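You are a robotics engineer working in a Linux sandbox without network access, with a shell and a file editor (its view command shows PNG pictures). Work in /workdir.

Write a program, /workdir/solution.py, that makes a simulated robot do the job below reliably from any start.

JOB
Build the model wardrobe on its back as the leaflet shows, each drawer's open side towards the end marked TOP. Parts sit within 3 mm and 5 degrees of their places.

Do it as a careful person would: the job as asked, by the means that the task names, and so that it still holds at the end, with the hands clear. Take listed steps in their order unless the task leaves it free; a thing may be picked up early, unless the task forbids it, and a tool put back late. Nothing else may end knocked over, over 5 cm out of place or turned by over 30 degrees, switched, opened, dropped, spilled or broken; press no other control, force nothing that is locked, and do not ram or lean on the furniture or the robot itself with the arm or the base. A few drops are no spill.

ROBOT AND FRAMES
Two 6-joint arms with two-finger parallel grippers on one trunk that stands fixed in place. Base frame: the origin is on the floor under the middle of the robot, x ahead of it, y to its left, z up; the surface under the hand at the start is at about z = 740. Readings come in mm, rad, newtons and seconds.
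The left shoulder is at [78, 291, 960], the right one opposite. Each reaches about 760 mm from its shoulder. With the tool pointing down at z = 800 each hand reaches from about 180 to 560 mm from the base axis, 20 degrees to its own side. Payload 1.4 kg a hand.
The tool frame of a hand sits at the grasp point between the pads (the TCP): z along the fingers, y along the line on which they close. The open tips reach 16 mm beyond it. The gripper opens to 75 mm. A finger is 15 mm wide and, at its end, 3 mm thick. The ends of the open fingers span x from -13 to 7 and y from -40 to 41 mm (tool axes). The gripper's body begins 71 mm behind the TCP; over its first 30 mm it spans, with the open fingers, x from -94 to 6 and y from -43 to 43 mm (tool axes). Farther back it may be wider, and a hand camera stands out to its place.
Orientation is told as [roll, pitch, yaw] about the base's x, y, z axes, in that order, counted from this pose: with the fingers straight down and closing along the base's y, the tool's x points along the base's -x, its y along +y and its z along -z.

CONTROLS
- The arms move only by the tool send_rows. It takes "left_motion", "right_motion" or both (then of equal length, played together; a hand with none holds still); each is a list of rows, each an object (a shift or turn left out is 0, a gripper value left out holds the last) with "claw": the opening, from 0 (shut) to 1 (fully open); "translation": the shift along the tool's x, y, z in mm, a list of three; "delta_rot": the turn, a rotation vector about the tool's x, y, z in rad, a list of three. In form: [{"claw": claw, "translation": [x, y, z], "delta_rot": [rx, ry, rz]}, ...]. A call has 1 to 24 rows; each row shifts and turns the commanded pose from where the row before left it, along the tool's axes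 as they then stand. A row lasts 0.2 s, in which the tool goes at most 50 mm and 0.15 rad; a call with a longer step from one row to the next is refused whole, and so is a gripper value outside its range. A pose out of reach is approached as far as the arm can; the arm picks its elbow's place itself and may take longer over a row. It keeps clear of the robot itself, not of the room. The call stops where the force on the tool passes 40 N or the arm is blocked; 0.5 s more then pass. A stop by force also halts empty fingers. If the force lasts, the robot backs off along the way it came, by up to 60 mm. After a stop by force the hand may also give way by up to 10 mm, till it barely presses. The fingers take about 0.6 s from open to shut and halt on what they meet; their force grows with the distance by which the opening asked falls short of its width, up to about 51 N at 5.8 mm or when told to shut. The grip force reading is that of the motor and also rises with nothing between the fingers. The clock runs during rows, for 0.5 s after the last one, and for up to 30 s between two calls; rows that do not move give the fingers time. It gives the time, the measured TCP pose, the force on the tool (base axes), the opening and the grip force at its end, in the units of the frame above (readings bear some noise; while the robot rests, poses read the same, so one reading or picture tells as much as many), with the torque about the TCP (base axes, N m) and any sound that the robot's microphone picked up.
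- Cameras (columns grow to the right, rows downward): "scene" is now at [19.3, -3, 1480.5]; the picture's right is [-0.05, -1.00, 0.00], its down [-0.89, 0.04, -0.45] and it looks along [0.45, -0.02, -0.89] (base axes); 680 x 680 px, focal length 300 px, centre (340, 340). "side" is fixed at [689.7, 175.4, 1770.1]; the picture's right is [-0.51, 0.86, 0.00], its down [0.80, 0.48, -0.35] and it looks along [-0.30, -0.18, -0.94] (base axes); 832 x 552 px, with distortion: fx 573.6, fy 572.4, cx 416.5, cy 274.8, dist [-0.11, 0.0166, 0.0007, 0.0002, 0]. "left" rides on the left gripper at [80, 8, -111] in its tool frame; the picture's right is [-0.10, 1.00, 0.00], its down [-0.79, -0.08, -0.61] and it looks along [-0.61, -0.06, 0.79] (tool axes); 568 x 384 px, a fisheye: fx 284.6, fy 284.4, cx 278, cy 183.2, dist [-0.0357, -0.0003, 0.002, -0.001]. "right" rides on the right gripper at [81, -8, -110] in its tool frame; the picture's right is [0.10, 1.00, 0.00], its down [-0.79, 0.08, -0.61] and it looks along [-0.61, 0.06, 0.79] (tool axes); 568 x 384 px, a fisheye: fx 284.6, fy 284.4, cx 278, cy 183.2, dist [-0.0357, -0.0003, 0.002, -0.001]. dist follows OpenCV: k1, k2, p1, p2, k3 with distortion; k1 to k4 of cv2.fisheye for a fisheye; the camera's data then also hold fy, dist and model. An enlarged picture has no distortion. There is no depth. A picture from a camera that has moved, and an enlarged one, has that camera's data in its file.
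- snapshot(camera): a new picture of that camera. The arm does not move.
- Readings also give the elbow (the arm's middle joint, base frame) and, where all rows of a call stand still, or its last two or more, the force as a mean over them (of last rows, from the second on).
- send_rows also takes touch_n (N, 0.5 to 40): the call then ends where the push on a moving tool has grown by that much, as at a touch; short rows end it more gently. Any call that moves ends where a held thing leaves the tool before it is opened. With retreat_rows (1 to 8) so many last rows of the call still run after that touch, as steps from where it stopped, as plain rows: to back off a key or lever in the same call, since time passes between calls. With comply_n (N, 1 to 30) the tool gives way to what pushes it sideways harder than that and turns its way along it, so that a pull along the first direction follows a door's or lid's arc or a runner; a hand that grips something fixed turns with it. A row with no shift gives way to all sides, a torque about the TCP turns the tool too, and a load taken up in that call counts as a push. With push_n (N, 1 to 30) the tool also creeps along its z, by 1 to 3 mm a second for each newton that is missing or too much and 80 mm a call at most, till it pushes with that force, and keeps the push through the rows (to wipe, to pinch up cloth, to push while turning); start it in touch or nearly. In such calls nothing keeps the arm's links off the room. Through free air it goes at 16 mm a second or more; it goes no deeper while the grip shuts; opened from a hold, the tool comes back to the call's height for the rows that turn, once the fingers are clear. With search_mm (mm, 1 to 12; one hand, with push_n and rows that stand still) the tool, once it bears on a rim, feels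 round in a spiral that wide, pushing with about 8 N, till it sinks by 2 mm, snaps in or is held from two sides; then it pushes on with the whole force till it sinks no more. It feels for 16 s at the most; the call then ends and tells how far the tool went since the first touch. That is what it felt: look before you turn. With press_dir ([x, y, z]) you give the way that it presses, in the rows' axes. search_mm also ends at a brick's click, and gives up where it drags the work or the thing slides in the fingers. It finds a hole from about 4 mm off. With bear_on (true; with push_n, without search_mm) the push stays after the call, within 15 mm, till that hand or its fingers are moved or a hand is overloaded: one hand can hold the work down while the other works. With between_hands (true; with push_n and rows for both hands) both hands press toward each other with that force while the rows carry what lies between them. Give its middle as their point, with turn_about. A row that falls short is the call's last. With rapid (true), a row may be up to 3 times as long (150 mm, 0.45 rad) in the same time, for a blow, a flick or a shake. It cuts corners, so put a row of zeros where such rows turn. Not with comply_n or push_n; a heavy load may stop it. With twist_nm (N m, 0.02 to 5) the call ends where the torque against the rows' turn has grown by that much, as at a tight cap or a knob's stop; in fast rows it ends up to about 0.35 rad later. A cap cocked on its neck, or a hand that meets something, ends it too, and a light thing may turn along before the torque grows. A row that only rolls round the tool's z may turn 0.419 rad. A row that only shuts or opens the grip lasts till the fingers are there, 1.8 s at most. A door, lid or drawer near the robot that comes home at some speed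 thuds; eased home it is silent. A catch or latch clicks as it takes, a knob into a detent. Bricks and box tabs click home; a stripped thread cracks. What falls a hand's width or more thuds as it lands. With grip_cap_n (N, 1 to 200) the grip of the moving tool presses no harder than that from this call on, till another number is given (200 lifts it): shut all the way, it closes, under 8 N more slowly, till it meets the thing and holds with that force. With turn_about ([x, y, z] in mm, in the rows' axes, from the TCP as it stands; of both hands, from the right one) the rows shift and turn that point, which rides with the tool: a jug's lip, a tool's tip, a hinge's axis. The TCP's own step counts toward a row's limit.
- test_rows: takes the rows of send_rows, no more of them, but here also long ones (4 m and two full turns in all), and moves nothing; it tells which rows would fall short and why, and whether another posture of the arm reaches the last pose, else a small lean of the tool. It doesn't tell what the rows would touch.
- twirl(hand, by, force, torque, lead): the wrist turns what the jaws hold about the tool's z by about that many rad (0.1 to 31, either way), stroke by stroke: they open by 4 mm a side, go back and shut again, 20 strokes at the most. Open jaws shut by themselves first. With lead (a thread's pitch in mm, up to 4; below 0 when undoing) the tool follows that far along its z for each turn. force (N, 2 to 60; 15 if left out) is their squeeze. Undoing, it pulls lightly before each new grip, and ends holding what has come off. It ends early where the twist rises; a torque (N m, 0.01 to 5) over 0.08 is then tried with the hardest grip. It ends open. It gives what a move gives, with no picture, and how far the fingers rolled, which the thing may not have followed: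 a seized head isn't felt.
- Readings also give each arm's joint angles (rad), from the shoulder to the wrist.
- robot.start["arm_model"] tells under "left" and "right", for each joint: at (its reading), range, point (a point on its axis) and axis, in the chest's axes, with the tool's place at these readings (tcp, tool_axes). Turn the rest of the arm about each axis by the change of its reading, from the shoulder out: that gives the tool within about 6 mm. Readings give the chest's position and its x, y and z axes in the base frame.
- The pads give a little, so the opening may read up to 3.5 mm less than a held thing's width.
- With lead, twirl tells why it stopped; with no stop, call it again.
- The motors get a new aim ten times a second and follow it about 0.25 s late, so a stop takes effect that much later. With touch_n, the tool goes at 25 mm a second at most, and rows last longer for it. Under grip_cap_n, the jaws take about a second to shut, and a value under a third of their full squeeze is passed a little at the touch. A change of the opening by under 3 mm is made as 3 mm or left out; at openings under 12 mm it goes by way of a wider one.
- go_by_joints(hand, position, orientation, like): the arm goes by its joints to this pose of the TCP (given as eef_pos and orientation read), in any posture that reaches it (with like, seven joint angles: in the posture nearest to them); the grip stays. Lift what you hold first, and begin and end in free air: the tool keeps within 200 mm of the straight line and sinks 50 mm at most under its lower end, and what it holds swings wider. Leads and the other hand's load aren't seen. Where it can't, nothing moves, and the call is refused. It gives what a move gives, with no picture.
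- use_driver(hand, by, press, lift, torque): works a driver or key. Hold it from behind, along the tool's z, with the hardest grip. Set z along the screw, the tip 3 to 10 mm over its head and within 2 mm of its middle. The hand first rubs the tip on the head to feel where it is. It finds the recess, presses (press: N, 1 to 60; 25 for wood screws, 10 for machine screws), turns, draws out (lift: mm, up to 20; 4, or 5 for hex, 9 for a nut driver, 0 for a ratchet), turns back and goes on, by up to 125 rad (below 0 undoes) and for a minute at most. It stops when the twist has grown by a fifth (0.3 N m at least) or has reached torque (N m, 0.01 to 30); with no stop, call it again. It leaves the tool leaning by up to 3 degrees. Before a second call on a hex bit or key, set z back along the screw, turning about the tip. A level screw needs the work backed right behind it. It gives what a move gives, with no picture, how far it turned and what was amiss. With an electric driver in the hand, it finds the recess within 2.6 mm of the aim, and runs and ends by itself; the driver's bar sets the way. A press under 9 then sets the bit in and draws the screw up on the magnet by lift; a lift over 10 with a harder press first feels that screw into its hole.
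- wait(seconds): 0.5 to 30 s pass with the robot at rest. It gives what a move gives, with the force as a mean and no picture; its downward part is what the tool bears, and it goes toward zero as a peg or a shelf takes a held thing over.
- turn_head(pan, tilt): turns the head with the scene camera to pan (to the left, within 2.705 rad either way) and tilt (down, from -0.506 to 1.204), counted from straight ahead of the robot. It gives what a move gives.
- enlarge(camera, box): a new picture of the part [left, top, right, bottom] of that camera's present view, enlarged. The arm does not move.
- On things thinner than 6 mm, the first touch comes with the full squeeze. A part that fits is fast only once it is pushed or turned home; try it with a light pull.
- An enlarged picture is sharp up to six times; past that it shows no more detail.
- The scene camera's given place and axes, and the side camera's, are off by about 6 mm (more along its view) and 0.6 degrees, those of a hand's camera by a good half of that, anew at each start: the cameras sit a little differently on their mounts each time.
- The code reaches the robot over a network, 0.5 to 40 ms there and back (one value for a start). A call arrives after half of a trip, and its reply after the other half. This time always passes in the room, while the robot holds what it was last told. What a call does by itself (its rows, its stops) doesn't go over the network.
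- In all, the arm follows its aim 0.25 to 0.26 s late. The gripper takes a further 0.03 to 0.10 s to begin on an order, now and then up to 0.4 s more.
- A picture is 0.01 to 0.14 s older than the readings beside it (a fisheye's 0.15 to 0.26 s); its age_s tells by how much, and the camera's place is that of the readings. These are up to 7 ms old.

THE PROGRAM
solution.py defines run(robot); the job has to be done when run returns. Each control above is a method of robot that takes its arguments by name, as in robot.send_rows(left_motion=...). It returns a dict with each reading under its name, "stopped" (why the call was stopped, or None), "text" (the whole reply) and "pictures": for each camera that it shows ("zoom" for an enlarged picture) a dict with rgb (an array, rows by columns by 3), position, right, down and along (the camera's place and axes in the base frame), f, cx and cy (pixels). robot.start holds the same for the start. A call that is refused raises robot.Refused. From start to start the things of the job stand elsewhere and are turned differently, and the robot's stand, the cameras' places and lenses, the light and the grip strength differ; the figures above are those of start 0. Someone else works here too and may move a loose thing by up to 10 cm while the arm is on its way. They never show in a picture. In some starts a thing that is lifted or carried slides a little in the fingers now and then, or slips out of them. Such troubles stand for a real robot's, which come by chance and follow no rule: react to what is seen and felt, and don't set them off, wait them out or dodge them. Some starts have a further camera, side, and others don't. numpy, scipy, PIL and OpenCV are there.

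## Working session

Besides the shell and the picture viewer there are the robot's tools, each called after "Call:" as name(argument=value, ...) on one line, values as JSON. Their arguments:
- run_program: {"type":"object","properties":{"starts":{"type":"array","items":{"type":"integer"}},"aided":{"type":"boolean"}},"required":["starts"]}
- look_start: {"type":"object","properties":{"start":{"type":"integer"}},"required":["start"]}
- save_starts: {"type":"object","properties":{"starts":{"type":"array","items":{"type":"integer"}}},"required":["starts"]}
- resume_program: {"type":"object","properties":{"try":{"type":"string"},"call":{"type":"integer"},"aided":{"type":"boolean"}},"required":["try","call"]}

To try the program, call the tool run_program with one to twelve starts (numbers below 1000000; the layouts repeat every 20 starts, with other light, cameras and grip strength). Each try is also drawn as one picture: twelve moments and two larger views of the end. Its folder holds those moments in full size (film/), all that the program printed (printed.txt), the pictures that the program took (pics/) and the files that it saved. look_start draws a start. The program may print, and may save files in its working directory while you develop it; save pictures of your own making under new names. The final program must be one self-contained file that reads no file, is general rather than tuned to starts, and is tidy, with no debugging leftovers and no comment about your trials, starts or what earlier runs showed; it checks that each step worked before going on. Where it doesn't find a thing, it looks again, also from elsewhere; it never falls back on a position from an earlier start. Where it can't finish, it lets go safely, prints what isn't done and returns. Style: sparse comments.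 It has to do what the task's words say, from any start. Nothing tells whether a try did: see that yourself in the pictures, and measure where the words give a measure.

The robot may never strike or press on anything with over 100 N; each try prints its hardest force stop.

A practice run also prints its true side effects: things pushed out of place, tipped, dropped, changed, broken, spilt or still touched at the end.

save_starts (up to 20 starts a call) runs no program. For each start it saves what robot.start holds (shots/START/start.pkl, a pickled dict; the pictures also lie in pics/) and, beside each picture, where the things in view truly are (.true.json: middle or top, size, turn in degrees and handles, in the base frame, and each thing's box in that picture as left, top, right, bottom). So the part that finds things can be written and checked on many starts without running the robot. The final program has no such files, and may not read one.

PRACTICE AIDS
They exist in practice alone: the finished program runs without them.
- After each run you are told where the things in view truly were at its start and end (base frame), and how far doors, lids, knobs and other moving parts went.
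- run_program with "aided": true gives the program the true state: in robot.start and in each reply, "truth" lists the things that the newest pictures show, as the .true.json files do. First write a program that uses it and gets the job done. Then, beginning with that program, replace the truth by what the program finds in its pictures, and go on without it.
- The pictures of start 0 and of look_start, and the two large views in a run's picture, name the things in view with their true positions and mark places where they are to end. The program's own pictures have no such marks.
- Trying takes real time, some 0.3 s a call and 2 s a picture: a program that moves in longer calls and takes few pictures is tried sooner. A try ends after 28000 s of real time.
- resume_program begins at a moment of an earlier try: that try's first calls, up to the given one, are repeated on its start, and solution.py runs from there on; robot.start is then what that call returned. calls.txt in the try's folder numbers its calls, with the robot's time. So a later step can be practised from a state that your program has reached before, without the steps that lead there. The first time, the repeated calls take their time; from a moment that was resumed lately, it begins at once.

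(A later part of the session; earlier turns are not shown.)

```bash
cd /workdir; cat src/a_geom.py src/d_kin.py src/e_arm.py
```

```text
import collections
import functools
import itertools

import cv2
import numpy as np
from scipy import ndimage
from scipy.spatial import cKDTree
from scipy.spatial.transform import Rotation

DEG = np.pi / 180
UP = np.array([0.0, 0.0, 1.0])


# ---------------------------------------------------------------- poses

def pose(t=(0, 0, 0), r=(0, 0, 0)):
    T = np.eye(4)
    T[:3, :3] = cv2.Rodrigues(np.array(r, float))[0]
    T[:3, 3] = t
    return T


def flat(x, y, z, yaw=0.0):
    return pose((x, y, z), (0, 0, yaw))


def inv(T):
    S = np.eye(4)
    S[:3, :3] = T[:3, :3].T
    S[:3, 3] = -T[:3, :3].T @ T[:3, 3]
    return S


def apply(T, P):
    return np.asarray(P, float) @ T[:3, :3].T + T[:3, 3]


def rotvec(R):
    return Rotation.from_matrix(R[:3, :3]).as_rotvec()


def twist(T):
    return np.r_[T[:3, 3], rotvec(T)]


def heading(T):
    return np.arctan2(T[1, 0], T[0, 0])


def wrap(a):
    return (a + np.pi) % (2 * np.pi) - np.pi


def shifted(T, d):
    S = T.copy()
    S[:3, 3] += d
    return S


def offset(A, B):
    """The shift and the turn, in base axes, that take pose A to pose B."""
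    return np.r_[B[:3, 3] - A[:3, 3], rotvec(B[:3, :3] @ A[:3, :3].T)]


def moved(T, d):
    S = pose(T[:3, 3] + d[:3], d[3:])
    S[:3, :3] = S[:3, :3] @ T[:3, :3]
    return S


def blend(A, B, s):
    T = A @ pose(r=rotvec(inv(A) @ B) * s)
    T[:3, 3] = A[:3, 3] + s * (B[:3, 3] - A[:3, 3])
    return T


def sigma(t, r):
    """Six standard deviations from millimetres and degrees."""
    return np.r_[np.broadcast_to(t, 3), np.broadcast_to(r, 3) * DEG].astype(float)


# ---------------------------------------------------------------- shapes

def box(x0, x1, y0, y1, z0, z1):
    return np.sort([[x0, y0, z0], [x1, y1, z1]], axis=0).astype(float)


def runs_of(flags):
    step = np.diff(np.r_[0, flags.astype(int), 0])
    return zip(np.flatnonzero(step > 0), np.flatnonzero(step < 0))


class Shape:
    """Boxes less holes, with the edges that a camera can see on them."""

    def __init__(self, solids, holes=(), drawn=True):
        self.boxes = np.array(solids)
        self.hull = np.array([self.boxes[:, 0].min(0), self.boxes[:, 1].max(0)])
        self.edges = np.zeros((0, 2, 3))
        self.sharp = np.zeros(0, bool)
        if drawn:
            self.carve(list(solids), list(holes))

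    def carve(self, solids, holes):
        corners = np.clip(np.concatenate(solids + holes), *self.hull)
        grid = [np.unique(corners[:, a].round(3)) for a in range(3)]
        mid = np.stack(np.meshgrid(*[(g[1:] + g[:-1]) / 2 for g in grid], indexing="ij"), -1)
        full = np.zeros(mid.shape[:3], bool)
        for k, b in enumerate(solids + holes):
            full[((mid > b[0]) & (mid < b[1])).all(-1)] = k < len(solids)
        edges, sharp = [], []
        for a in range(3):
            b, c = [k for k in range(3) if k != a]
            cells = np.pad(np.moveaxis(full, a, 2), ((1, 1), (1, 1), (0, 0))).astype(int)
            count = cells[1:, 1:] + cells[1:, :-1] + cells[:-1, 1:] + cells[:-1, :-1]
            for j, k, n in itertools.product(range(len(grid[b])), range(len(grid[c])), (1, 3)):
                for span in runs_of(count[j, k] == n):
                    e = np.zeros((2, 3))
                    e[:, a], e[:, b], e[:, c] = grid[a][list(span)], grid[b][j], grid[c][k]
                    edges.append(e)
                    sharp.append(n == 1)
        self.edges, self.sharp = np.array(edges), np.array(sharp)
        boxes, left = [], full.copy()
        while left.any():
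            lo = np.argwhere(left)[0]
            hi = lo + 1
            for a in range(3):
                while hi[a] < full.shape[a] and full[tuple(map(slice, lo, hi + np.eye(3, dtype=int)[a]))].all():
                    hi[a] += 1
            left[tuple(map(slice, lo, hi))] = False
            boxes.append([[grid[a][i[a]] for a in range(3)] for i in (lo, hi)])
        self.boxes = np.array(boxes)

    def outline(self, eye):
        return self.edges, self.sharp


class Rod(Shape):
    """A round bar along x whose lowest line lies at z = 0."""

    def __init__(self, length, radius):
        core = 0.68 * radius
        super().__init__([box(0.4 - length / 2, length / 2 - 0.4, -core, core, radius - core, radius + core)], drawn=False)
        self.hull = box(-length / 2, length / 2, -radius, radius, 0, 2 * radius)
        self.half, self.radius = length / 2, radius

    def outline(self, eye):
        facing = np.arctan2(eye[2] - self.radius, eye[1])

        def point(x, angle):
            return [x, self.radius * np.cos(facing + angle), self.radius * (1 + np.sin(facing + angle))]

        rim = np.arccos(self.radius / np.hypot(eye[1], eye[2] - self.radius))
        edges = [[point(-self.half, a), point(self.half, a)] for a in (-rim, rim)]
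        for x in (-self.half, self.half):
            for a in (0, np.pi) if eye[0] / x > 1 else (0,):
                edges.append([point(x, a - 0.45), point(x, a + 0.45)])
        return np.array(edges), np.ones(len(edges), bool)


class Lines(Shape):
    """Edges that hide nothing."""

    def __init__(self, edges):
        self.edges, self.sharp = np.array(edges, float), np.ones(len(edges), bool)
        self.hull, self.boxes = np.zeros((2, 3)), np.zeros((0, 2, 3))


class Frame:
    """A pose that hangs on a parent frame; with a shape it is a body."""

    def __init__(self, local, parent=None, shape=None, name=""):
        self.local, self.parent, self.shape, self.name = local, parent, shape, name

    @property
    def world(self):
        return self.local if self.parent is None else self.parent.world @ self.local

    def chain(self):
        return [self] + (self.parent.chain() if self.parent else [])

    def put(self, world):
        self.local = world if self.parent is None else inv(self.parent.world) @ world

    def hang_on(self, parent):
        world = self.world
        self.parent = parent
        self.put(world)


def crosses(boxes, origin, rays):
    """Which segments from origin along rays pass through which boxes."""
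    slope = (1 / np.where(np.abs(rays) < 1e-6, 1e-6, rays)).astype(np.float32)
    near, far = np.float32(0), np.float32(1)
    for a in range(3):
        t0 = np.outer(slope[:, a], np.float32(boxes[:, 0, a] - origin[a]))
        t1 = np.outer(slope[:, a], np.float32(boxes[:, 1, a] - origin[a]))
        near = np.maximum(near, np.minimum(t0, t1))
        far = np.minimum(far, np.maximum(t0, t1))
    return near < far


def hidden(eye, points, bodies):
    rays = points - eye
    rays = rays * (1 - 0.35 / np.linalg.norm(rays, axis=1))[:, None]
    out = np.zeros(len(points), bool)
    for body in bodies:
        back = inv(body.world)
        origin, local = apply(back, eye), rays @ back[:3, :3].T
        near = np.flatnonzero(crosses(body.shape.hull[None], origin, local)[:, 0] & ~out)
        if len(near):
            apart = ((origin < body.shape.boxes[:, 0]) | (origin > body.shape.boxes[:, 1])).any(1)
            out[near] = crosses(body.shape.boxes[apart], origin, local[near]).any(1)
    return out


def skin(boxes, pitch):
    """Points about pitch apart on the faces of boxes."""
    points = []
    for lo, hi in boxes:
        grid = np.stack(np.meshgrid(*[np.linspace(a, b, int((b - a) / pitch) + 2) for a, b in zip(lo, hi)]), -1)
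        points.append(grid[((grid == lo) | (grid == hi)).any(-1)])
    return np.concatenate(points)


def box_distance(points, boxes):
    out = np.maximum(boxes[None, :, 0] - points[:, None], points[:, None] - boxes[None, :, 1])
    return (np.linalg.norm(np.maximum(out, 0), axis=2) + np.minimum(out.max(2), 0)).min(1)


def clearance(points, margins, bodies, limit=10.0):
    """How far the points stay from the bodies beyond their margins, up to limit."""
    for body in bodies:
        local = apply(inv(body.world), points)
        near = box_distance(local, body.shape.hull[None]) - margins < limit
        if near.any():
            limit = min(limit, (box_distance(local[near], body.shape.boxes) - margins[near]).min())
    return limit


# ---------------------------------------------------------------- arms

DOWN = np.diag([-1.0, 1.0, -1.0, 1.0])
JOINTS = [0, 1, 3, 4, 5, 6]


def tool_pose(reading, side):
    T = np.eye(4)
    T[:3, :3] = Rotation.from_euler("xyz", reading[side + "_orientation"]).as_matrix()
    T[:3, 3] = reading[side + "_eef_pos"]
    return T @ DOWN


class Linkage:
    """Closed-form kinematics. Its angles are: swing, shoulder, elbow, wrist pitch, wrist side and roll."""

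    def __init__(self, start, side):
        model = start["arm_model"][side]
        point = np.array(model["point"])[JOINTS] + start["chest position"]
        axis = np.array(model["axis"])[JOINTS]
        tool = np.eye(4)
        tool[:3, :3] = Rotation.from_matrix(np.array(model["tool_axes"]).T).as_matrix()
        tool[:3, 3] = np.array(model["tcp"]) + start["chest position"]
        wrist = point[5] + axis[5] * ((point[4] - point[5]) @ axis[5])
        self.base = np.r_[point[0, :2], point[1, 2]]
        self.step = np.linalg.norm(point[1] - self.base)
        self.upper, self.fore, self.drop = np.linalg.norm(np.diff([*point[1:4], wrist], axis=0), axis=1)
        self.wrist = apply(inv(tool), wrist)
        at = self.angles(tool)
        sign = np.sign(np.sum(self.jacobian(at)[3:].T * axis, axis=1))
        span = np.array(model["range"])[JOINTS] - np.array(model["at"])[JOINTS, None]
        self.limits = np.sort(at[:, None] + sign[:, None] * span, axis=1)
        self.limits[2, 0] = 0.0

    def angles(self, T):
        """The joint angles of a tool pose; an elbow angle below 0 tells how far it is out of reach."""
        w = T[:3, :3] @ self.wrist + T[:3, 3] - self.base
        swing = np.arctan2(w[1], w[0])
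        c, s = np.cos(swing), np.sin(swing)
        M = np.array([[c, s, 0], [-s, c, 0], [0, 0, 1]]) @ T[:3, :3] @ DOWN[:3, :3]
        pitch, side, roll = np.arctan2(M[0, 2], M[2, 2]), -np.arcsin(M[1, 2]), np.arctan2(M[1, 0], M[1, 1])
        r = np.hypot(w[0], w[1]) - self.step + self.drop * np.sin(pitch)
        h = w[2] + self.drop * np.cos(pitch)
        bend = (r * r + h * h - self.upper ** 2 - self.fore ** 2) / (2 * self.upper * self.fore)
        elbow = np.arccos(max(bend, -1)) if bend < 1 else 1 - bend
        shoulder = -np.arctan2(h, r) - np.arctan2(self.fore * np.sin(elbow), self.upper + self.fore * np.cos(elbow))
        return np.array([swing, shoulder, elbow, pitch - shoulder - elbow, side, roll])

    def frames(self, q):
        out = [flat(*self.base, q[0])]
        for reach, turn in (((self.step, 0, 0), (0, q[1], 0)), ((self.upper, 0, 0), (0, q[2], 0)),
                            ((self.fore, 0, 0), (0, q[3], 0)), ((0, 0, -self.drop), (q[4], 0, 0)),
                            ((0, 0, 0), (0, 0, q[5]))):
            out.append(out[-1] @ pose(reach, turn))
        return out + [out[-1] @ DOWN @ pose(-self.wrist)]

    def tool(self, q):
        return self.frames(q)[-1]

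    def jacobian(self, q):
        *joints, tool = self.frames(q)
        axes = np.array([F[:3, k] for F, k in zip(joints, (2, 1, 1, 1, 0, 2))])
        return np.r_[np.cross(axes, [tool[:3, 3] - F[:3, 3] for F in joints]).T, axes.T]

    def room(self, T):
        """How many radians the tightest joint has left at a pose."""
        q = self.angles(T)
        left = np.minimum(q - self.limits[:, 0], self.limits[:, 1] - q)
        left[2] -= 0.3
        return left.min()


class Trouble(Exception):
    """A step did not go as meant."""


class Drift:
    """Gaussian process for how the true tool pose departs from the motors' reading."""

    NOISE = np.diag(sigma(0.8, 0.17) ** 2)

    def __init__(self, linkage):
        self.linkage, self.marks, self.errors = linkage, [], []

    def describe(self, T):
        q = self.linkage.angles(T)
        J = self.linkage.jacobian(q)
        weight = T[:3, :3] @ [-35, 0, -110]
        levers = J[2] + np.cross(J[3:].T, weight)[:, 2]
        sag = -J * levers * [0, 1 / 400, 1 / 300, 1 / 100, 1 / 100, 1 / 100] * DEG
        world = np.eye(6)
        world[:3, 3:] = np.cross(np.eye(3), T[:3, 3] - [0, 0, 1480]).T
        tool = np.kron(np.eye(2), T[:3, :3])
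        return q, J * 0.4 * DEG, np.c_[J * 1.3 * DEG, 1.5 * sag, world * sigma(6, 0.5), tool * sigma(1.5, 0.4)]

    @staticmethod
    def kernel(marks, others):
        q, J, F = map(np.array, zip(*marks))
        p, K, G = map(np.array, zip(*others))
        near = np.exp(-0.5 * (((q[:, None] - p) / [0.6, 0.6, 0.6, 0.6, 0.6, 1.2]) ** 2).sum(2))
        return np.vstack(F) @ np.vstack(G).T + np.vstack(J) @ np.vstack(K).T * np.kron(near, np.ones((6, 6)))

    def learn(self, read, true):
        mark = self.describe(read)
        keep = [k for k, old in enumerate(self.marks) if np.abs(old[0] - mark[0]).max() > 0.12][-60:]
        self.marks = [self.marks[k] for k in keep] + [mark]
        self.errors = [self.errors[k] for k in keep] + [offset(read, true)]
        self.inverse = np.linalg.inv(self.kernel(self.marks, self.marks) + np.kron(np.eye(len(self.marks)), self.NOISE))

    def predict(self, read):
        """The expected error and its standard deviations."""
        mark = [self.describe(read)]
        mean, cov = np.zeros(6), self.kernel(mark, mark) + self.NOISE
        if self.marks:
            link = self.kernel(mark, self.marks)
            gain = link @ self.inverse
            mean, cov = gain @ np.concatenate(self.errors), cov - gain @ link.T
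        return mean, np.sqrt(np.diag(cov))


class Arm:
    """One arm, moved by the poses that its tool is truly to take."""

    FRICTION = np.array([2.5, 9, 5, 5, 4.5, 4]) * 1e-3

    def __init__(self, robot, side):
        self.robot, self.side = robot, side
        self.linkage = linkage = Linkage(robot.start, side)
        self.drift = Drift(linkage)
        self.command = tool_pose(robot.start, side)
        self.hand = Frame(self.command)
        self.eye = Frame(inv(self.command) @ camera_pose(robot.start["pictures"][side]), self.hand)
        self.links = [Frame(np.eye(4), shape=Shape(boxes, drawn=False)) for _, boxes in LINKS]
        self.sighting = self.command, np.zeros(6)
        self.held, self.calibrated = None, False
        self.note(robot.start)

    def note(self, reply):
        self.read, self.gap = tool_pose(reply, self.side), reply[self.side + "_finger_gap"]
        self.force = np.array(reply[self.side + "_ft_force"])
        self.hand.local, self.hand.shape = self.truth(self.read), hand_shape(round(self.gap))
        for link, (bend, _), T in zip(self.links, LINKS, self.linkage.frames(self.linkage.angles(self.hand.local))[1:]):
            link.local = T @ bend

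    def truth(self, read):
        where, rest = self.sighting
        away = np.linalg.norm(offset(where, read) / sigma(80, 30))
        return moved(read, self.drift.predict(read)[0] + rest * np.exp(-away ** 2))

    def motor(self, true):
        read = true
        for _ in range(3):
            read = moved(read, offset(self.truth(read), true))
        return read

    def sighted(self, learn):
        """Take the hand's present pose as seen by its camera."""
        if learn:
            self.drift.learn(self.read, self.hand.local)
        self.sighting = self.read, offset(self.read, self.hand.local) - self.drift.predict(self.read)[0]

    def send(self, poses, gap=None, rest=2):
        rows = []
        for T in poses:
            count = int(np.linalg.norm(offset(self.command, T).reshape(2, 3) / [[45], [0.13]], axis=1).max()) + 1
            for left in range(count, 0, -1):
                step = twist(inv(self.command) @ blend(self.command, T, 1 / left))
                shift, turn = step[:3].round(1), step[3:].round(3)
                self.command = self.command @ pose(shift, turn)
                rows.append({"translation": shift.tolist(), "delta_rot": turn.tolist()})
        rows += [{"translation": [0, 0, 0]} for _ in range(rest)]
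        if gap is not None:
            rows[0]["claw"] = gap / OPEN
        for k in range(0, len(rows), 24):
            reply = self.robot.send_rows(**{self.side + "_motion": rows[k:k + 24]})
            self.note(reply)
            if reply["stopped"]:
                self.command = self.read
                raise Trouble(f"the {self.side} arm stopped: {reply['stopped']}")

    def grip(self, gap):
        self.send([], gap, rest=5)

    def leading(self, target, persist=False):
        """Joint angles to add to a command so that friction leaves the joints at the target."""
        now, goal = self.linkage.angles(self.read), self.linkage.angles(target)
        way = np.clip((goal - now) / 1.2e-3, -1, 1)
        ahead = (self.linkage.angles(self.command) - now) * np.sign(way) * persist
        return way * np.clip(ahead, self.FRICTION, 2 * self.FRICTION)

    def led(self, T, lead):
        return moved(T, self.linkage.jacobian(self.linkage.angles(T)) @ lead)

    def line(self, true, pace=12.0, persist=False):
        """Go straight to a pose, at about pace millimetres a row."""
        start, target = self.read, self.motor(true)
        lead = self.leading(target, persist)
        self.send([self.led(T, lead) for T in straight(start, target, pace)])
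        dev.moved(self, target)  # dev

    def slide(self, true, pace):
        """Go to a pose without easing the push on what the tool touches."""
        target = self.motor(true)
        self.send(straight(self.command, self.led(target, self.leading(target)), pace))

    def follow(self, path, gap=None):
        first, last = offset(path[0], self.read), offset(path[-1], self.motor(path[-1]))
        poses = [moved(T, first + s * (last - first)) for T, s in zip(path, np.linspace(0, 1, len(path)))]
        self.send(poses[1:], gap, rest=3)

    def relax(self):
        self.send([self.read])

    def view(self):
        reply = self.robot.enlarge(camera=self.side, box=[110, 0, 450, 280])
        return View(reply["pictures"]["zoom"], self.eye)


def ease(count):
    s = np.arange(1, count + 1) / count
    return (s + s * s * (3 - 2 * s)) / 2


def straight(A, B, pace=22.0):
    return [blend(A, B, s) for s in ease(int(np.linalg.norm(offset(A, B) * np.repeat([1, 150], 3)) / pace) + 1)]
```

```bash
cd /workdir; cat src/c_model.py src/f_bench.py
```

```text
# ---------------------------------------------------------------- the kit

TABLE = 740.0
BED, DECK, RIM, SHELF_HEIGHT = 8.0, 14.5, 75.9, 52.6
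THICK, THIN, PLAY, SLOT = 8.85, 5.7, 1.05, 3.0
SIDE_Y, END_X, DIVIDER_Y = 107.63, 114.68, -22.0
LONG_X, SHORT_X, RAIL_X, RAIL_Z = (-70.1, 75.1), (-69.05, -25.05, 19.05, 65.1), 43.1, 44.0


def slotted(length, slots):
    holes = [box(x - (w + PLAY) / 2, x + (w + PLAY) / 2, s * (THICK / 2 - SLOT), s * THICK, z - BED, RIM)
             for x, w, s, z in slots]
    return Shape([box(-length / 2, length / 2, -THICK / 2, THICK / 2, 0, RIM - BED)], holes)


def shelf(length):
    return Shape([box(-length / 2, length / 2, -THIN / 2, THIN / 2, 0, SHELF_HEIGHT)])


def hanging_slots(side):
    return [(x, THIN, side, DECK) for x in LONG_X] + [(RAIL_X, 8.0, side, RAIL_Z)]


def drawer_slots(side):
    return [(x, THIN, side, DECK) for x in SHORT_X]


def end_slots(side):
    return [(x, THICK, side, 0) for x in (-END_X, END_X)]


def rack(gaps):
    solids = [box(-108, 108, -77, 77, 0, 7.5)] + [box(s * 51.4, s * 94.9, -77, 77, 7.5, 21.1) for s in (-1, 1)]
    return Shape(solids, [box(-200, 200, y - w / 2 - 0.6, y + w / 2 + 0.6, 7.5, 99) for y, w in gaps])


GROOVE = 5.05
SHAPES = {
    "back": Shape([box(-132, 132, -119, 119, 0, DECK)],
                  [box(-125.8, 125.8, y - GROOVE, y + GROOVE, BED, 99) for y in (-SIDE_Y, SIDE_Y)]
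                  + [box(x - GROOVE, x + GROOVE, -SIDE_Y, SIDE_Y, BED, 99) for x in (-END_X, END_X)]
                  + [box(-END_X, END_X, DIVIDER_Y - GROOVE, DIVIDER_Y + GROOVE, BED, 99)]),
    "hanging side": slotted(250, end_slots(-1) + hanging_slots(-1)),
    "drawer side": slotted(250, end_slots(1) + drawer_slots(1)),
    "floor": slotted(211.5, [(DIVIDER_Y, THICK, -1, 0)]),
    "roof": slotted(211.5, [(DIVIDER_Y, THICK, 1, 0)]),
    "divider": slotted(225.4, hanging_slots(1) + drawer_slots(-1)),
    "rail": Rod(125.6, 4.0),
    "long shelf": shelf(125.6),
    "short shelf": shelf(81.5),
    "drawer": Shape([box(-37.55, 37.55, -18.25, 18.25, 0, 58.2), box(-15.9, 15.9, -3.75, 3.75, 58.2, 72.2)],
                    [box(-33.8, 33.8, -15.0, 99, 3, 52.6)]),
    "door": Shape([box(-109.65, 109.65, -29.9, 29.9, 0, 3.8), box(-26, 26, -21.2, -13.7, 3.8, 17.8)]),
    "left rack": rack([(-60, THICK), (-20, THICK), (20, THICK), (60, THIN)]),
    "right rack": rack([(60, THICK), (20, THICK), (-20, THIN), (-60, THIN)]),
    "stand": Shape([box(-45, 45, -12, 12, 0, 5.4)] + [box(s * 33.2, s * 43, -12, 12, 5.4, 23.7) for s in (-1, 1)],
                   [box(-99, 99, -5, 5, 18, 99)]),
}

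RACKED = {
    "left rack": [("hanging side", 0, -60, 8), ("floor", 0, -20, 8), ("roof", 0, 20, 8),
                  ("long shelf", -76, 60, 8), ("long shelf", 76, 60, 8)],
    "right rack": [("divider", 0, 60, 8), ("drawer side", 0, 20, 8)]
                  + [("short shelf", x, y, 8) for x in (-73, 73) for y in (-20, -60)],
    "stand": [("rail", 0, 0, 18)],
}
HANDLED = ("drawer", "door")
REVERSIBLE = ("rail", "long shelf", "short shelf")
BETWEEN = REVERSIBLE + ("drawer",)
SIDES = ("hanging side", "drawer side")
WALLS = SIDES + ("roof", "floor", "divider")

# The leaflet's steps. Places are in the back panel's frame, whose x points to the end marked TOP.
HANGING_Y, DRAWER_Y = (SIDE_Y + DIVIDER_Y) / 2, (DIVIDER_Y - SIDE_Y) / 2
ACROSS = 90 * DEG
STEPS = ([("hanging side", flat(0, SIDE_Y, BED)), ("drawer side", flat(0, -SIDE_Y, BED)),
          ("roof", flat(END_X, 0, BED, ACROSS)), ("floor", flat(-END_X, 0, BED, ACROSS)),
          ("divider", flat(0, DIVIDER_Y, BED)), ("rail", flat(RAIL_X, HANGING_Y, RAIL_Z, ACROSS))]
         + [("long shelf", flat(x, HANGING_Y, DECK, ACROSS)) for x in LONG_X[::-1]]
         + [("short shelf", flat(x, DRAWER_Y, DECK, ACROSS)) for x in SHORT_X[::-1]]
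         + [("drawer", flat(x, DRAWER_Y, DECK, -ACROSS)) for x in (-3.0, -47.05, -91.1)]
         + [("door", flat(0, HANGING_Y + s * 30.2, DECK + SHELF_HEIGHT, (1 - s) * ACROSS)) for s in (-1, 1)])


# ---------------------------------------------------------------- the robot's own shape

OPEN = 75.0
PLINTH = Shape([box(-100, 151, -470, 470, 700, 895)], drawn=False)
# Slices of a finger: from z, to z, farthest x, thickness.
FINGER = [(16, 6, -13, 5), (6, -4, -21, 7.5), (-4, -14, -30, 11), (-14, -24, -41, 15),
          (-24, -36, -56, 19), (-36, -48, -80, 23), (-48, -64, -95, 25)]
WRIST = [box(-95, 7, -42, 42, -85, -58), box(-73, -15, -29, 29, -190, -85),
         box(-15, 64, -8, 8, -124, -110), box(66, 100, -17, 17, -130, -98)]
LINKS = [(pose(), [box(-35, 299, -36, 36, -35, 35)]),
         (pose(r=(0, 0.24, 0)), [box(-30, 45, -37, 37, -30, 84), box(45, 200, -24, 24, 34, 84), box(200, 272, -30, 30, 30, 88)]),
         (pose(), [box(-30, 30, -30, 30, -100, 0), box(30, 65, -30, 30, -104, -44)])]
FINGERTIPS = Lines([np.array(edge) * [1, s, 1] for s in (-1, 1) for edge in (
    [(7, 40, 16), (5.1, 46, -8.5)], [(5.1, 46, -8.5), (5, 53, -25)],
    [(7, 37.5, 16), (-4.5, 37.5, 15.9)], [(-4.5, 37.5, 15.9), (-33.2, 37.5, -20)])])


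def fingers(gap):
    return [box(x, 7, s * gap / 2, s * (gap / 2 + t), z0, z1) for z0, z1, x, t in FINGER for s in (-1, 1)]


@functools.cache
def hand_shape(gap):
    return Shape([b + [[-1.5], [1.5]] for b in fingers(gap) + WRIST], drawn=False)


@functools.cache
def hand_skin(gap):
    """Points on the hand, and the room that each of them needs."""
    fine, coarse = skin(fingers(gap)[:8], 6), skin(fingers(gap)[8:] + [b + [[-6], [6]] for b in WRIST], 16)
    return np.r_[fine, coarse], np.r_[np.full(len(fine), 1.0), np.full(len(coarse), 8.0)]


# ---------------------------------------------------------------- the bench as the cameras see it

REGION = (170, 790, -620, 520)

# How far a part strays from its expected pose as a rule, and how far to search when it isn't there.
Freedom = collections.namedtuple("Freedom", "play roam")
FIXED = Freedom(sigma((0.2, 0.2, 0.05), (0.01, 0.01, 0.05)), None)
LYING = Freedom(sigma((0.5, 0.5, 0.1), (0.02, 0.02, 0.2)), sigma((5, 5, 0.01), (0.01, 0.01, 2.5)))
IN_RACK = Freedom(sigma((2, 0.4, 0.2), (1, 0.1, 0.2)), sigma((6, 0.3, 0.1), (2, 0.05, 0.1)))
WOBBLY = Freedom(sigma((0.6, 0.4, 0.2), (1.0, 0.1, 0.2)), sigma((0.5, 0.3, 0.3), (6, 0.02, 0.1)))
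SEATED = Freedom(sigma((0.6, 0.5, 0.25), (0.6, 0.1, 0.25)), sigma((1, 0.5, 4), (1, 1.5, 0.3)))


def gripped(local):
    """Between the pads a part can slide along them, and turn about the line on which they close."""
    shut = np.abs(local[1, :3]) > 0.7
    return Freedom(sigma(np.where(shut, 0.15, 0.5), np.where(shut, 0.4, 0.2)),
                   sigma(np.where(shut, 0.3, 4), np.where(shut, 3, 0.3)))


def leaning(angle):
    """How a board stands in its groove when it leans by this angle."""
    foot = -np.sign(angle) * THICK / 2
    slid = np.sign(angle) * max((DECK - BED) * np.tan(abs(angle)) - (GROOVE - THICK / 2), 0)
    return pose((0, foot + slid, 0), (angle, 0, 0)) @ pose((0, -foot, 0))


class Part(Frame):
    """A body with the pose that it is expected near, and how far it may stray from that."""

    def __init__(self, name, local, parent=None):
        super().__init__(local, parent, SHAPES[name], name)
        self.length, self.width, self.height = self.shape.hull[1] - self.shape.hull[0]
        self.seat, self.freedom, self.place = local, LYING, None
        self.facing_known = name != "drawer"

    def error(self):
        return twist(inv(self.place) @ self.local)

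    def expected(self):
        if self.freedom is WOBBLY:
            return self.place @ leaning(self.error()[3])
        if self.freedom is LYING:
            turn = self.local[:2, :3] @ self.seat[:2, :3].T
            shift = self.local[:2, 3] - self.seat[:2, 3]
            return moved(self.seat, np.r_[shift, 0, 0, 0, np.arctan2(turn[1, 0] - turn[0, 1], np.trace(turn))])
        return self.seat

    def rest(self, parent, freedom, seat=None):
        self.hang_on(parent)
        self.freedom, self.place = freedom, None
        self.local = self.seat = self.local if seat is None else seat

    def corners(self):
        return apply(self.world, list(itertools.product(*self.shape.hull.T)))


class Bench:
    def __init__(self, robot):
        self.robot, self.rng = robot, np.random.default_rng(0)
        self.arms = [Arm(robot, side) for side in ("left", "right")]
        self.head = Frame(np.eye(4))
        self.eye = Frame(np.eye(4), self.head)
        self.plinth = Frame(np.eye(4), shape=PLINTH)
        self.parts, self.back = [], None

    def bodies(self):
        return self.parts + [self.plinth] + [b for arm in self.arms for b in [arm.hand] + arm.links]

    def obstacles(self, *but):
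        return [b for b in self.parts + [self.plinth] if b not in but]

    def face_table(self):
        self.robot.turn_head(pan=0.0, tilt=1.08)
        picture = self.robot.snapshot(camera="scene")["pictures"]["scene"]
        self.head.local = camera_pose(picture)
        self.whole = View(picture, self.eye)

    def overhead(self, points):
        """An enlarged picture from the head that shows the points."""
        uv = self.whole.project(points)
        side = int(np.clip(np.ptp(uv, axis=0).max() + 10, 114, 680))
        left, top = np.clip((uv.min(0) + uv.max(0) - side) / 2, 0, 680 - side).astype(int).tolist()
        picture = self.robot.enlarge(camera="scene", box=[left, top, left + side, top + side])["pictures"]["zoom"]
        self.head.local = camera_pose(picture)
        return View(picture, self.eye)

    def tiles(self):
        ys = np.linspace(REGION[2], REGION[3], 4)
        return [self.overhead(np.array(list(itertools.product(xs, (y0 - 15, y1 + 15), (TABLE, TABLE + 70)))))
                for xs in ((REGION[0], 560), (440, REGION[1])) for y0, y1 in zip(ys, ys[1:])]

    def in_view(self, views):
        def shows(view, part):
            uv = view.project(part.corners())
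            return (uv.max(0) > 0).all() and (uv.min(0) < view.size).all()
        return [p for p in self.parts if any(shows(v, p) for v in views)]

    def adjust(self, views, loose=None, prior=None):
        """Fit all that the views show; loose widens the play of what may have moved."""
        wanted = self.in_view(views)
        spread = {p: p.freedom.play for p in wanted} | (loose or {})
        return Fit(views, wanted, self.bodies(), spread, {p: p.expected() for p in wanted} | (prior or {}))

    def hunt(self, views, frame, spread, reach=30):
        """Search for one frame by the edges that move with it."""
        wanted = [p for p in self.in_view(views) if any((frame in p.chain()) != (frame in v.frame.chain()) for v in views)]
        search(views, wanted, self.bodies(), {frame: spread}, self.rng, reach)

    def improve(self, fit, views, frame, spread, loose, prior, coarse=False):
        """Search for a frame, and keep the new fit if clearly more edges agree with it."""
        before = {f: f.local for f in fit.frames + [frame]}
        if coarse:
            self.hunt([v.halved() for v in views], frame, spread, 45)
        self.hunt(views, frame, spread / (3 if coarse else 1), 40)
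        trial = self.adjust(views, loose | {frame: spread / 2}, prior | {frame: frame.local})
        dev.log("      improve", frame.name, fit.worth(), trial.worth(), offset(before[frame], frame.local) * [1, 1, 1, 57, 57, 57])  # dev
        if trial.worth() > fit.worth() + 12:
            if isinstance(frame, Part) and frame.freedom is not LYING and frame.freedom is not WOBBLY:
                frame.seat = frame.local
            prior[frame] = frame.expected() if isinstance(frame, Part) else frame.local
            return trial
        for f, T in before.items():
            f.local = T
        return fit

    def review(self, fit, views, loose, prior, suspects=()):
        """Search for the parts that don't show where they are expected."""
        for part in sorted(self.in_view(views), key=lambda p: len(p.chain())):
            share, found = fit.support(part)
            if part.freedom.roam is not None and (part in suspects or share < 0.8 and fit.tried(part) - found > 14):
                fit = self.improve(fit, views, part, part.freedom.roam, loose, prior)
        return fit

    def observe(self, arm, points, suspects=(), learn=False):
        """Look with the head and the hand, and bring the hand and all that is in view up to date."""
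        dev.before(self, arm, points, suspects, learn)  # dev
        views = top, own = self.overhead(points), arm.view()
        guess = arm.hand.local
        doubt = np.repeat(np.linalg.norm(arm.drift.predict(arm.read)[1].reshape(2, 3), axis=1) / 1.4, 3)
        loose, prior = {arm.hand: doubt * 1.5 if learn else sigma(1.2, 0.35)}, {arm.hand: guess}
        if doubt[0] > 3:
            self.hunt([own.halved()], arm.hand, doubt * 0.7, 45)
        if learn:
            self.hunt([own], arm.hand, sigma(1.8, 0.5))
        fit = self.adjust(views, loose, prior)
        if fit.support(view=own)[0] < 0.7:
            fit = self.improve(fit, views, arm.hand, sigma(1.8, 0.5), loose, prior)
        fit = self.review(fit, views, loose, prior, suspects)
        if fit.support(view=own)[0] < 0.6:
            fit = self.review(self.improve(fit, views, arm.hand, np.maximum(doubt, sigma(5, 1.5)), loose, prior, True), views, loose, prior)
        share, found = fit.support(view=own)
        dev.observed(self, arm, fit, top, own, guess)  # dev
        if share < 0.55 or found < 60:
            arm.hand.local = guess
            raise Trouble("the hand camera's picture doesn't match the bench")
        if arm.held and np.abs(twist(inv(arm.held.seat) @ arm.held.local) / arm.held.freedom.play).max() > 2.5:
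            arm.held.seat = arm.held.local
        arm.sighted(learn)
        return fit

    def calibrate(self, arm):
        """Find where the camera sits on the hand, by the open fingers in its picture."""
        tips, mount = Frame(np.eye(4), arm.hand, FINGERTIPS), arm.eye.local
        view = arm.view()
        search([view], [tips], [tips], {arm.eye: sigma(2.5, 0.3)}, self.rng)
        fit = Fit([view], [tips], [tips], {arm.eye: sigma(3, 0.35)}, {arm.eye: mount})
        arm.calibrated = fit.support()[0] > 0.6
        dev.log("mount", arm.side, fit.support(), offset(mount, arm.eye.local))  # dev
        if not arm.calibrated:
            arm.eye.local = mount

    def tint(self, views, part, points):
        """How yellow the part looks at some points of its own."""
        points, values = apply(part.world, points), []
        for view in views:
            uv = view.project(points)
            uv = uv[view.inside(uv) & ~hidden(view.frame.world[:3, 3], points, self.bodies())]
            _, green, blue = view.picture["rgb"][tuple(uv.round().astype(int).T[::-1])].astype(float).T
            values.extend((green - blue) / (green + blue + 1))
        return np.median(values) if values else np.nan

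    def has_handle(self, views, part):
        """Whether a brass handle stands where the model has it."""
        top = part.height - 14
        y, reach = (-17.5, 22) if part.name == "door" else (0, 13)
        xs = np.linspace(-reach, reach, 7)
        handle = [(x, y + dy, part.height) for x in xs for dy in (-1.5, 1.5)]
        face = [(x * 2.4, dy, top) for x in xs[[0, 1, 5, 6]] for dy in (-10, 0, 10)]
        return self.tint(views, part, handle) > self.tint(views, part, face) + 0.06

    def discover(self, views, root, yaws, cell, tries=3, region=REGION):
        """Put root where the views show it with all that hangs on it; tells whether they do."""
        group = [p for p in self.parts if root in p.chain()]
        others = [b for b in self.bodies() if b not in group]
        kept, best = root.local, None
        tall = root.name.endswith("rack")
        for T in Survey(views, region, others, cell).spot(root, group[tall:], tries, yaws):
            root.local = T
            spread = {root: sigma((3, 3, 0.3 if self.back else 4), (0.3, 0.3, 1.5))}
            search(views, group, self.bodies(), spread, self.rng, 14)
            share, found = Fit(views, group, self.bodies(), spread).support()
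            if root.name in HANDLED and not self.has_handle(views, root):
                continue
            if share > 0.55 and found > 25 and (best is None or share > best[0]):
                best = share, root.local
        root.local = best[1] if best else kept
        dev.log("discover", root.name, best and best[0], root.local[:3, 3], heading(root.local) / DEG)  # dev
        return best is not None

    def add(self, views, name, yaws, cell, tries=3):
        root = Part(name, flat(0, 0, TABLE))
        group = [root] + [Part(kind, flat(*at), root) for kind, *at in RACKED.get(name, [])]
        for part in group[1:]:
            part.freedom = IN_RACK
        self.parts += group
        if self.discover(views, root, yaws, cell, tries):
            return root
        del self.parts[-len(group):]

    def take_stock(self):
        """Find every part that is not yet known; tells which are still missing."""
        views, turn, missing = self.tiles(), (-np.pi, np.pi), []

        def need(name, count, *how):
            lacking = count - sum(p.name == name for p in self.parts)
            found = [self.add(views, name, *how) for _ in range(lacking)]
            missing.extend([name] * found.count(None))
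            return found

        need("left rack", 1, (-0.4, 0.4), 4)
        need("right rack", 1, (-0.4, 0.4), 4)
        for back in need("back", 1, turn, 3):
            if back:
                self.back = back
                roots = {p: sigma((20, 20, 0.01), (0.002, 0.002, 5)) for p in self.parts if p.parent is None}
                self.adjust(views, roots | {self.eye: sigma(6, 0.6)})
        need("stand", 1, (-0.5, 0.5), 2)
        need("door", 2, turn, 3, 8)
        for drawer in need("drawer", 3, (0, np.pi), 2, 6):
            if drawer:
                self.tell_facing(views, drawer)
        self.adjust(views)
        for part in self.parts:
            if part.name in RACKED:
                part.rest(None, FIXED, part.expected())
        return missing

    def tell_facing(self, views, drawer):
        """Settle which side of a drawer is open, if one of its sides shows well enough."""
        start, counts = drawer.local, []
        for turn in (0, np.pi):
            drawer.local = start @ flat(0, 0, 0, turn)
            share, found = Fit(views, [drawer], self.bodies(), {drawer: sigma(0.3, 0.3)}).support()
            counts.append((found / max(share, 0.01), found, drawer.local))
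        shut, shown = sorted(counts, key=lambda c: c[0])
        more = shown[0] - shut[0]
        share = (shown[1] - shut[1]) / max(more, 1)
        dev.log("facing", more, share)  # dev
        if more >= 20 and not 0.3 < share < 0.55:
            drawer.local, drawer.facing_known = (shown if share > 0.4 else shut)[2], True
        else:
            drawer.local = start
```

```bash
cd /workdir; cat src/g_plan.py
```

```text
# ---------------------------------------------------------------- grips and routes

CRUISE = TABLE + 106
Grip = collections.namedtuple("Grip", "arm tool width cost")


def opening(width):
    return round(min(width + 19, OPEN))


def parting(width):
    return round(min(width + 11, OPEN))


@functools.cache
def holds(name):
    """Tool poses in a part's frame by which it can be held, each with the width gripped and a cost."""
    length, width, height = np.diff(SHAPES[name].hull, axis=0)[0]
    if name == "drawer":
        ways = [((0, 0, height - 11.5), turn, 31.8 if turn else 7.5, 3.0 * turn) for turn in (0, 1)]
    elif name == "door":
        ways = [((0, -17.45, height - 11.5), 0, 7.5, 0.0)]
    else:
        tip = -3 if name == "rail" else height - (28 if height > 60 else 24)
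        ways = [((u, 0, tip), 0, width, abs(u) / 18) for u in (0, -10, 10, -25, 25, -45, 45) if abs(u) < length / 4]
    found = []
    for (point, turn, across, cost), flip, lean in itertools.product(ways, (0, 2), range(-60, 61, 10)):
        tool = pose(r=(0, 0, (turn + flip) * ACROSS)) @ pose(r=(0, lean * DEG, 0)) @ DOWN
        tips = apply(tool, [(-4.5, 0, 16), (7, 0, 16), (-1, 0, 9)])
        tool[:3, 3] = point - np.r_[tips[2, :2], tips[:2, 2].min()]
        found.append((tool, across, cost + (lean / 14) ** 2))
    return found


def lifted(tool, lowest):
    """The tool raised until what lies lowest below it is at cruising height."""
    return shifted(tool, UP * max(CRUISE - lowest, 0))


def strain(arm, *tools):
    """A cost for coming near the joints' limits."""
    room = min(arm.linkage.room(T) for T in tools)
    return np.inf if room < 0.1 else 12 * max(0.35 - room, 0)


def strain_at(grip, where, tilted=None):
    tool = where @ grip.tool
    return strain(grip.arm, tool, lifted(tool if tilted is None else tilted @ grip.tool, where[2, 3]))


def sweep(arm, A, B, early=0.0):
    """Poses from A to B that swing the wrist round the shoulder and turn the tool about the vertical."""
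    link = arm.linkage
    a, b = link.angles(A), link.angles(B)
    D = B[:3, :3] @ A[:3, :3].T
    guess = b[0] + b[5] - a[0] - a[5]
    turn = guess + wrap(np.arctan2(D[1, 0] - D[0, 1], D[0, 0] + D[1, 1]) - guess)
    ends = [apply(T, link.wrist) - link.base for T in (A, B)]
    polar = np.array([(np.hypot(x, y), np.arctan2(y, x), z) for x, y, z in ends])
    count = int(max(np.linalg.norm(ends[1] - ends[0]) / 28, abs(turn) / 0.09, np.linalg.norm(rotvec(D)) / 0.09)) + 2
    path = []
    for s in ease(count):
        t = s + early * s * (1 - s)
        T = flat(0, 0, 0, turn * t) @ blend(A, flat(0, 0, 0, -turn) @ B, t)
        radius, swing, z = polar[0] + s * (polar[1] - polar[0])
        T[:3, 3] = link.base + [radius * np.cos(swing), radius * np.sin(swing), z] - T[:3, :3] @ link.wrist
        path.append(T)
    return path


class Planner:
    def __init__(self, bench):
        self.bench = bench

    def room_for(self, grip, part, where, gap):
        """How clear the open hand is of everything when it holds the part at where."""
        points, margins = hand_skin(gap)
        points = apply(where @ grip.tool, points)
        ghost = Frame(where, shape=part.shape)
        free = clearance(points, margins, self.bench.obstacles(part), 6)
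        return min(free, 4 + clearance(points, margins - 3, [ghost]), (points[:, 2] - margins).min() - TABLE + 4)

    def grips(self, part, places, gap_for, among=None):
        """The grips that work at one of the places, cheapest first, each with its best place."""
        among = among or [Grip(arm, *hold) for arm in self.bench.arms for hold in holds(part.name)]
        rated = [(grip.cost + strain_at(grip, *where), k, j) for k, grip in enumerate(among) for j, where in enumerate(places)]
        found = []
        for cost, k, j in sorted(r for r in rated if r[0] < np.inf):
            grip = among[k]
            if sum(g.arm is grip.arm and g.tool[:3, 1] @ grip.tool[:3, 1] > 0.9 for g, _ in found) < 8:
                room = self.room_for(grip, part, places[j][0], gap_for(grip.width))
                if room > 1:
                    found.append((grip._replace(cost=cost + (6 - room) / 2), places[j][0]))
        return sorted(found, key=lambda f: f[0].cost)

    def goals(self, part, place):
        """The poses in which the part may end, each with the pose in which it is tilted to go in."""
        back, dip = self.bench.back.world, np.sign(place[1, 3] - DIVIDER_Y) * (part.name in BETWEEN) * 15 / part.length
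        ways = [place] + [place @ flat(0, 0, 0, np.pi)] * (part.name in REVERSIBLE)
        return [(back @ way, back @ moved(way, np.array([0, 0, 0, dip, 0, 0]))) for way in ways]

    def direct(self, part, place):
        """The cheapest grip that takes the part from where it is to its place."""
        goals, best = self.goals(part, place), None
        every = [Grip(arm, *hold) for arm in self.bench.arms for hold in holds(part.name)]
        rated = [(g.cost + strain_at(g, part.world) + strain_at(g, *goal), k, j)
                 for k, g in enumerate(every) for j, goal in enumerate(goals)]
        for cost, k, j in sorted(rated):
            if cost >= (best.cost if best else np.inf):
                break
            grip = every[k]
            room = min(self.room_for(grip, part, part.world, opening(grip.width)),
                       self.room_for(grip, part, goals[j][0], parting(grip.width)))
            if room > 1 and (best is None or cost + (6 - room) / 2 < best.cost):
                best = grip._replace(cost=cost + (6 - room) / 2)
        return best

    def rests(self, part):
        """Free spots where the part can stand while the grip on it is changed."""
        bench, yaws = self.bench, np.arange(0, 360, 15) * DEG
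        if part.name in HANDLED:
            spots = [flat(x, y, TABLE, a) for x in (255, 295, 380, 460) for y in range(-470, 471, 45) for a in yaws[::2]]
        else:
            spots = [bench.back.world @ flat(x, y, DECK, a) for x in (-40, 0, 40) for y in (-40, 10, 50) for a in yaws]
        return [T for T in spots if part.name in HANDLED or self.stands_firm(part, T)]

    def stands_firm(self, part, where):
        ends = apply(inv(self.bench.back.world) @ where, [(s * part.length / 2, 0, 0) for s in (-0.6, 0.6)])
        return np.abs(ends[:, :2]).max() < 98 and np.abs(ends[:, 1] - DIVIDER_Y).min() > 12

    def via_rest(self, part, place, firsts):
        """The cheapest of the first grips with a spot from which a second grip reaches the place."""
        seconds = [g for g, _ in self.grips(part, self.goals(part, place), parting)]
        if not firsts or not seconds:
            return None
        options = []
        for spot in self.rests(part):
            pair = [min((g.cost + strain_at(g, spot), k) for k, g in enumerate(few(gs))) for gs in (firsts, seconds)]
            options.append((pair[0][0] + pair[1][0], few(firsts)[pair[0][1]], few(seconds)[pair[1][1]], spot))
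        others = self.bench.obstacles(part, *[self.bench.back] * (part.name not in HANDLED))
        shell, best = skin([part.shape.hull], 12), None
        for cost, first, second, spot in sorted(options, key=lambda o: o[0]):
            if cost >= (best[0] if best else np.inf):
                break
            space = clearance(apply(spot, shell), np.zeros(len(shell)), others, 30)
            if space > 10 and min(self.room_for(g, part, spot, opening(g.width)) for g in (first, second)) > 3:
                cost += (30 - space) / 10
                best = min(best or (np.inf,), (cost, first, spot), key=lambda o: o[0])
        return best

    def first_grip(self, part, place):
        direct = self.direct(part, place)
        if direct and direct.cost < 9:
            return direct
        staged = self.via_rest(part, place, [g for g, _ in self.grips(part, [[part.world]], opening)])
        if staged and (not direct or staged[0] + 5 < direct.cost):
            return staged[1]._replace(cost=staged[0] + 5)
        return direct

    def route(self, arm, goal, gap):
        """A path up, across and down that keeps the hand and its load clear."""
        start, part = arm.hand.local, arm.held
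        points, margins = hand_skin(gap)
        if part:
            shell = apply(part.local, skin([part.shape.hull], 15))
            points, margins = np.r_[points, shell], np.r_[margins, np.full(len(shell), 9.0)]
        others, best = self.bench.obstacles(part), None
        ends = [lifted(T, apply(T, points)[:, 2].min()) for T in (start, goal)]
        for rise, early in itertools.product(((0, 0), (70, 0), (0, 70), (70, 70)), (0, -1, 1)):
            A, B = (shifted(T, UP * h) for T, h in zip(ends, rise))
            across = sweep(arm, A, B, early)
            reach = min(arm.linkage.room(T) for T in [A] + across)
            free = min(clearance(apply(T, points), margins, others, 3) for T in across[:-1])
            worth = min(free, 100 * reach + 5)
            if best is None or worth > best[0]:
                best = worth, [start] + straight(start, A) + across + straight(B, goal)
            if worth >= 3:
                break
        if best[0] < -6:
            raise Trouble("there is no clear way for the hand")
        return best[1]


def few(grips):
    """The three cheapest grips of each hand and way round."""
    kept = []
    for grip in grips:
        if sum(g.arm is grip.arm and g.tool[:3, 1] @ grip.tool[:3, 1] > 0.9 for g in kept) < 3:
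            kept.append(grip)
    return kept
```

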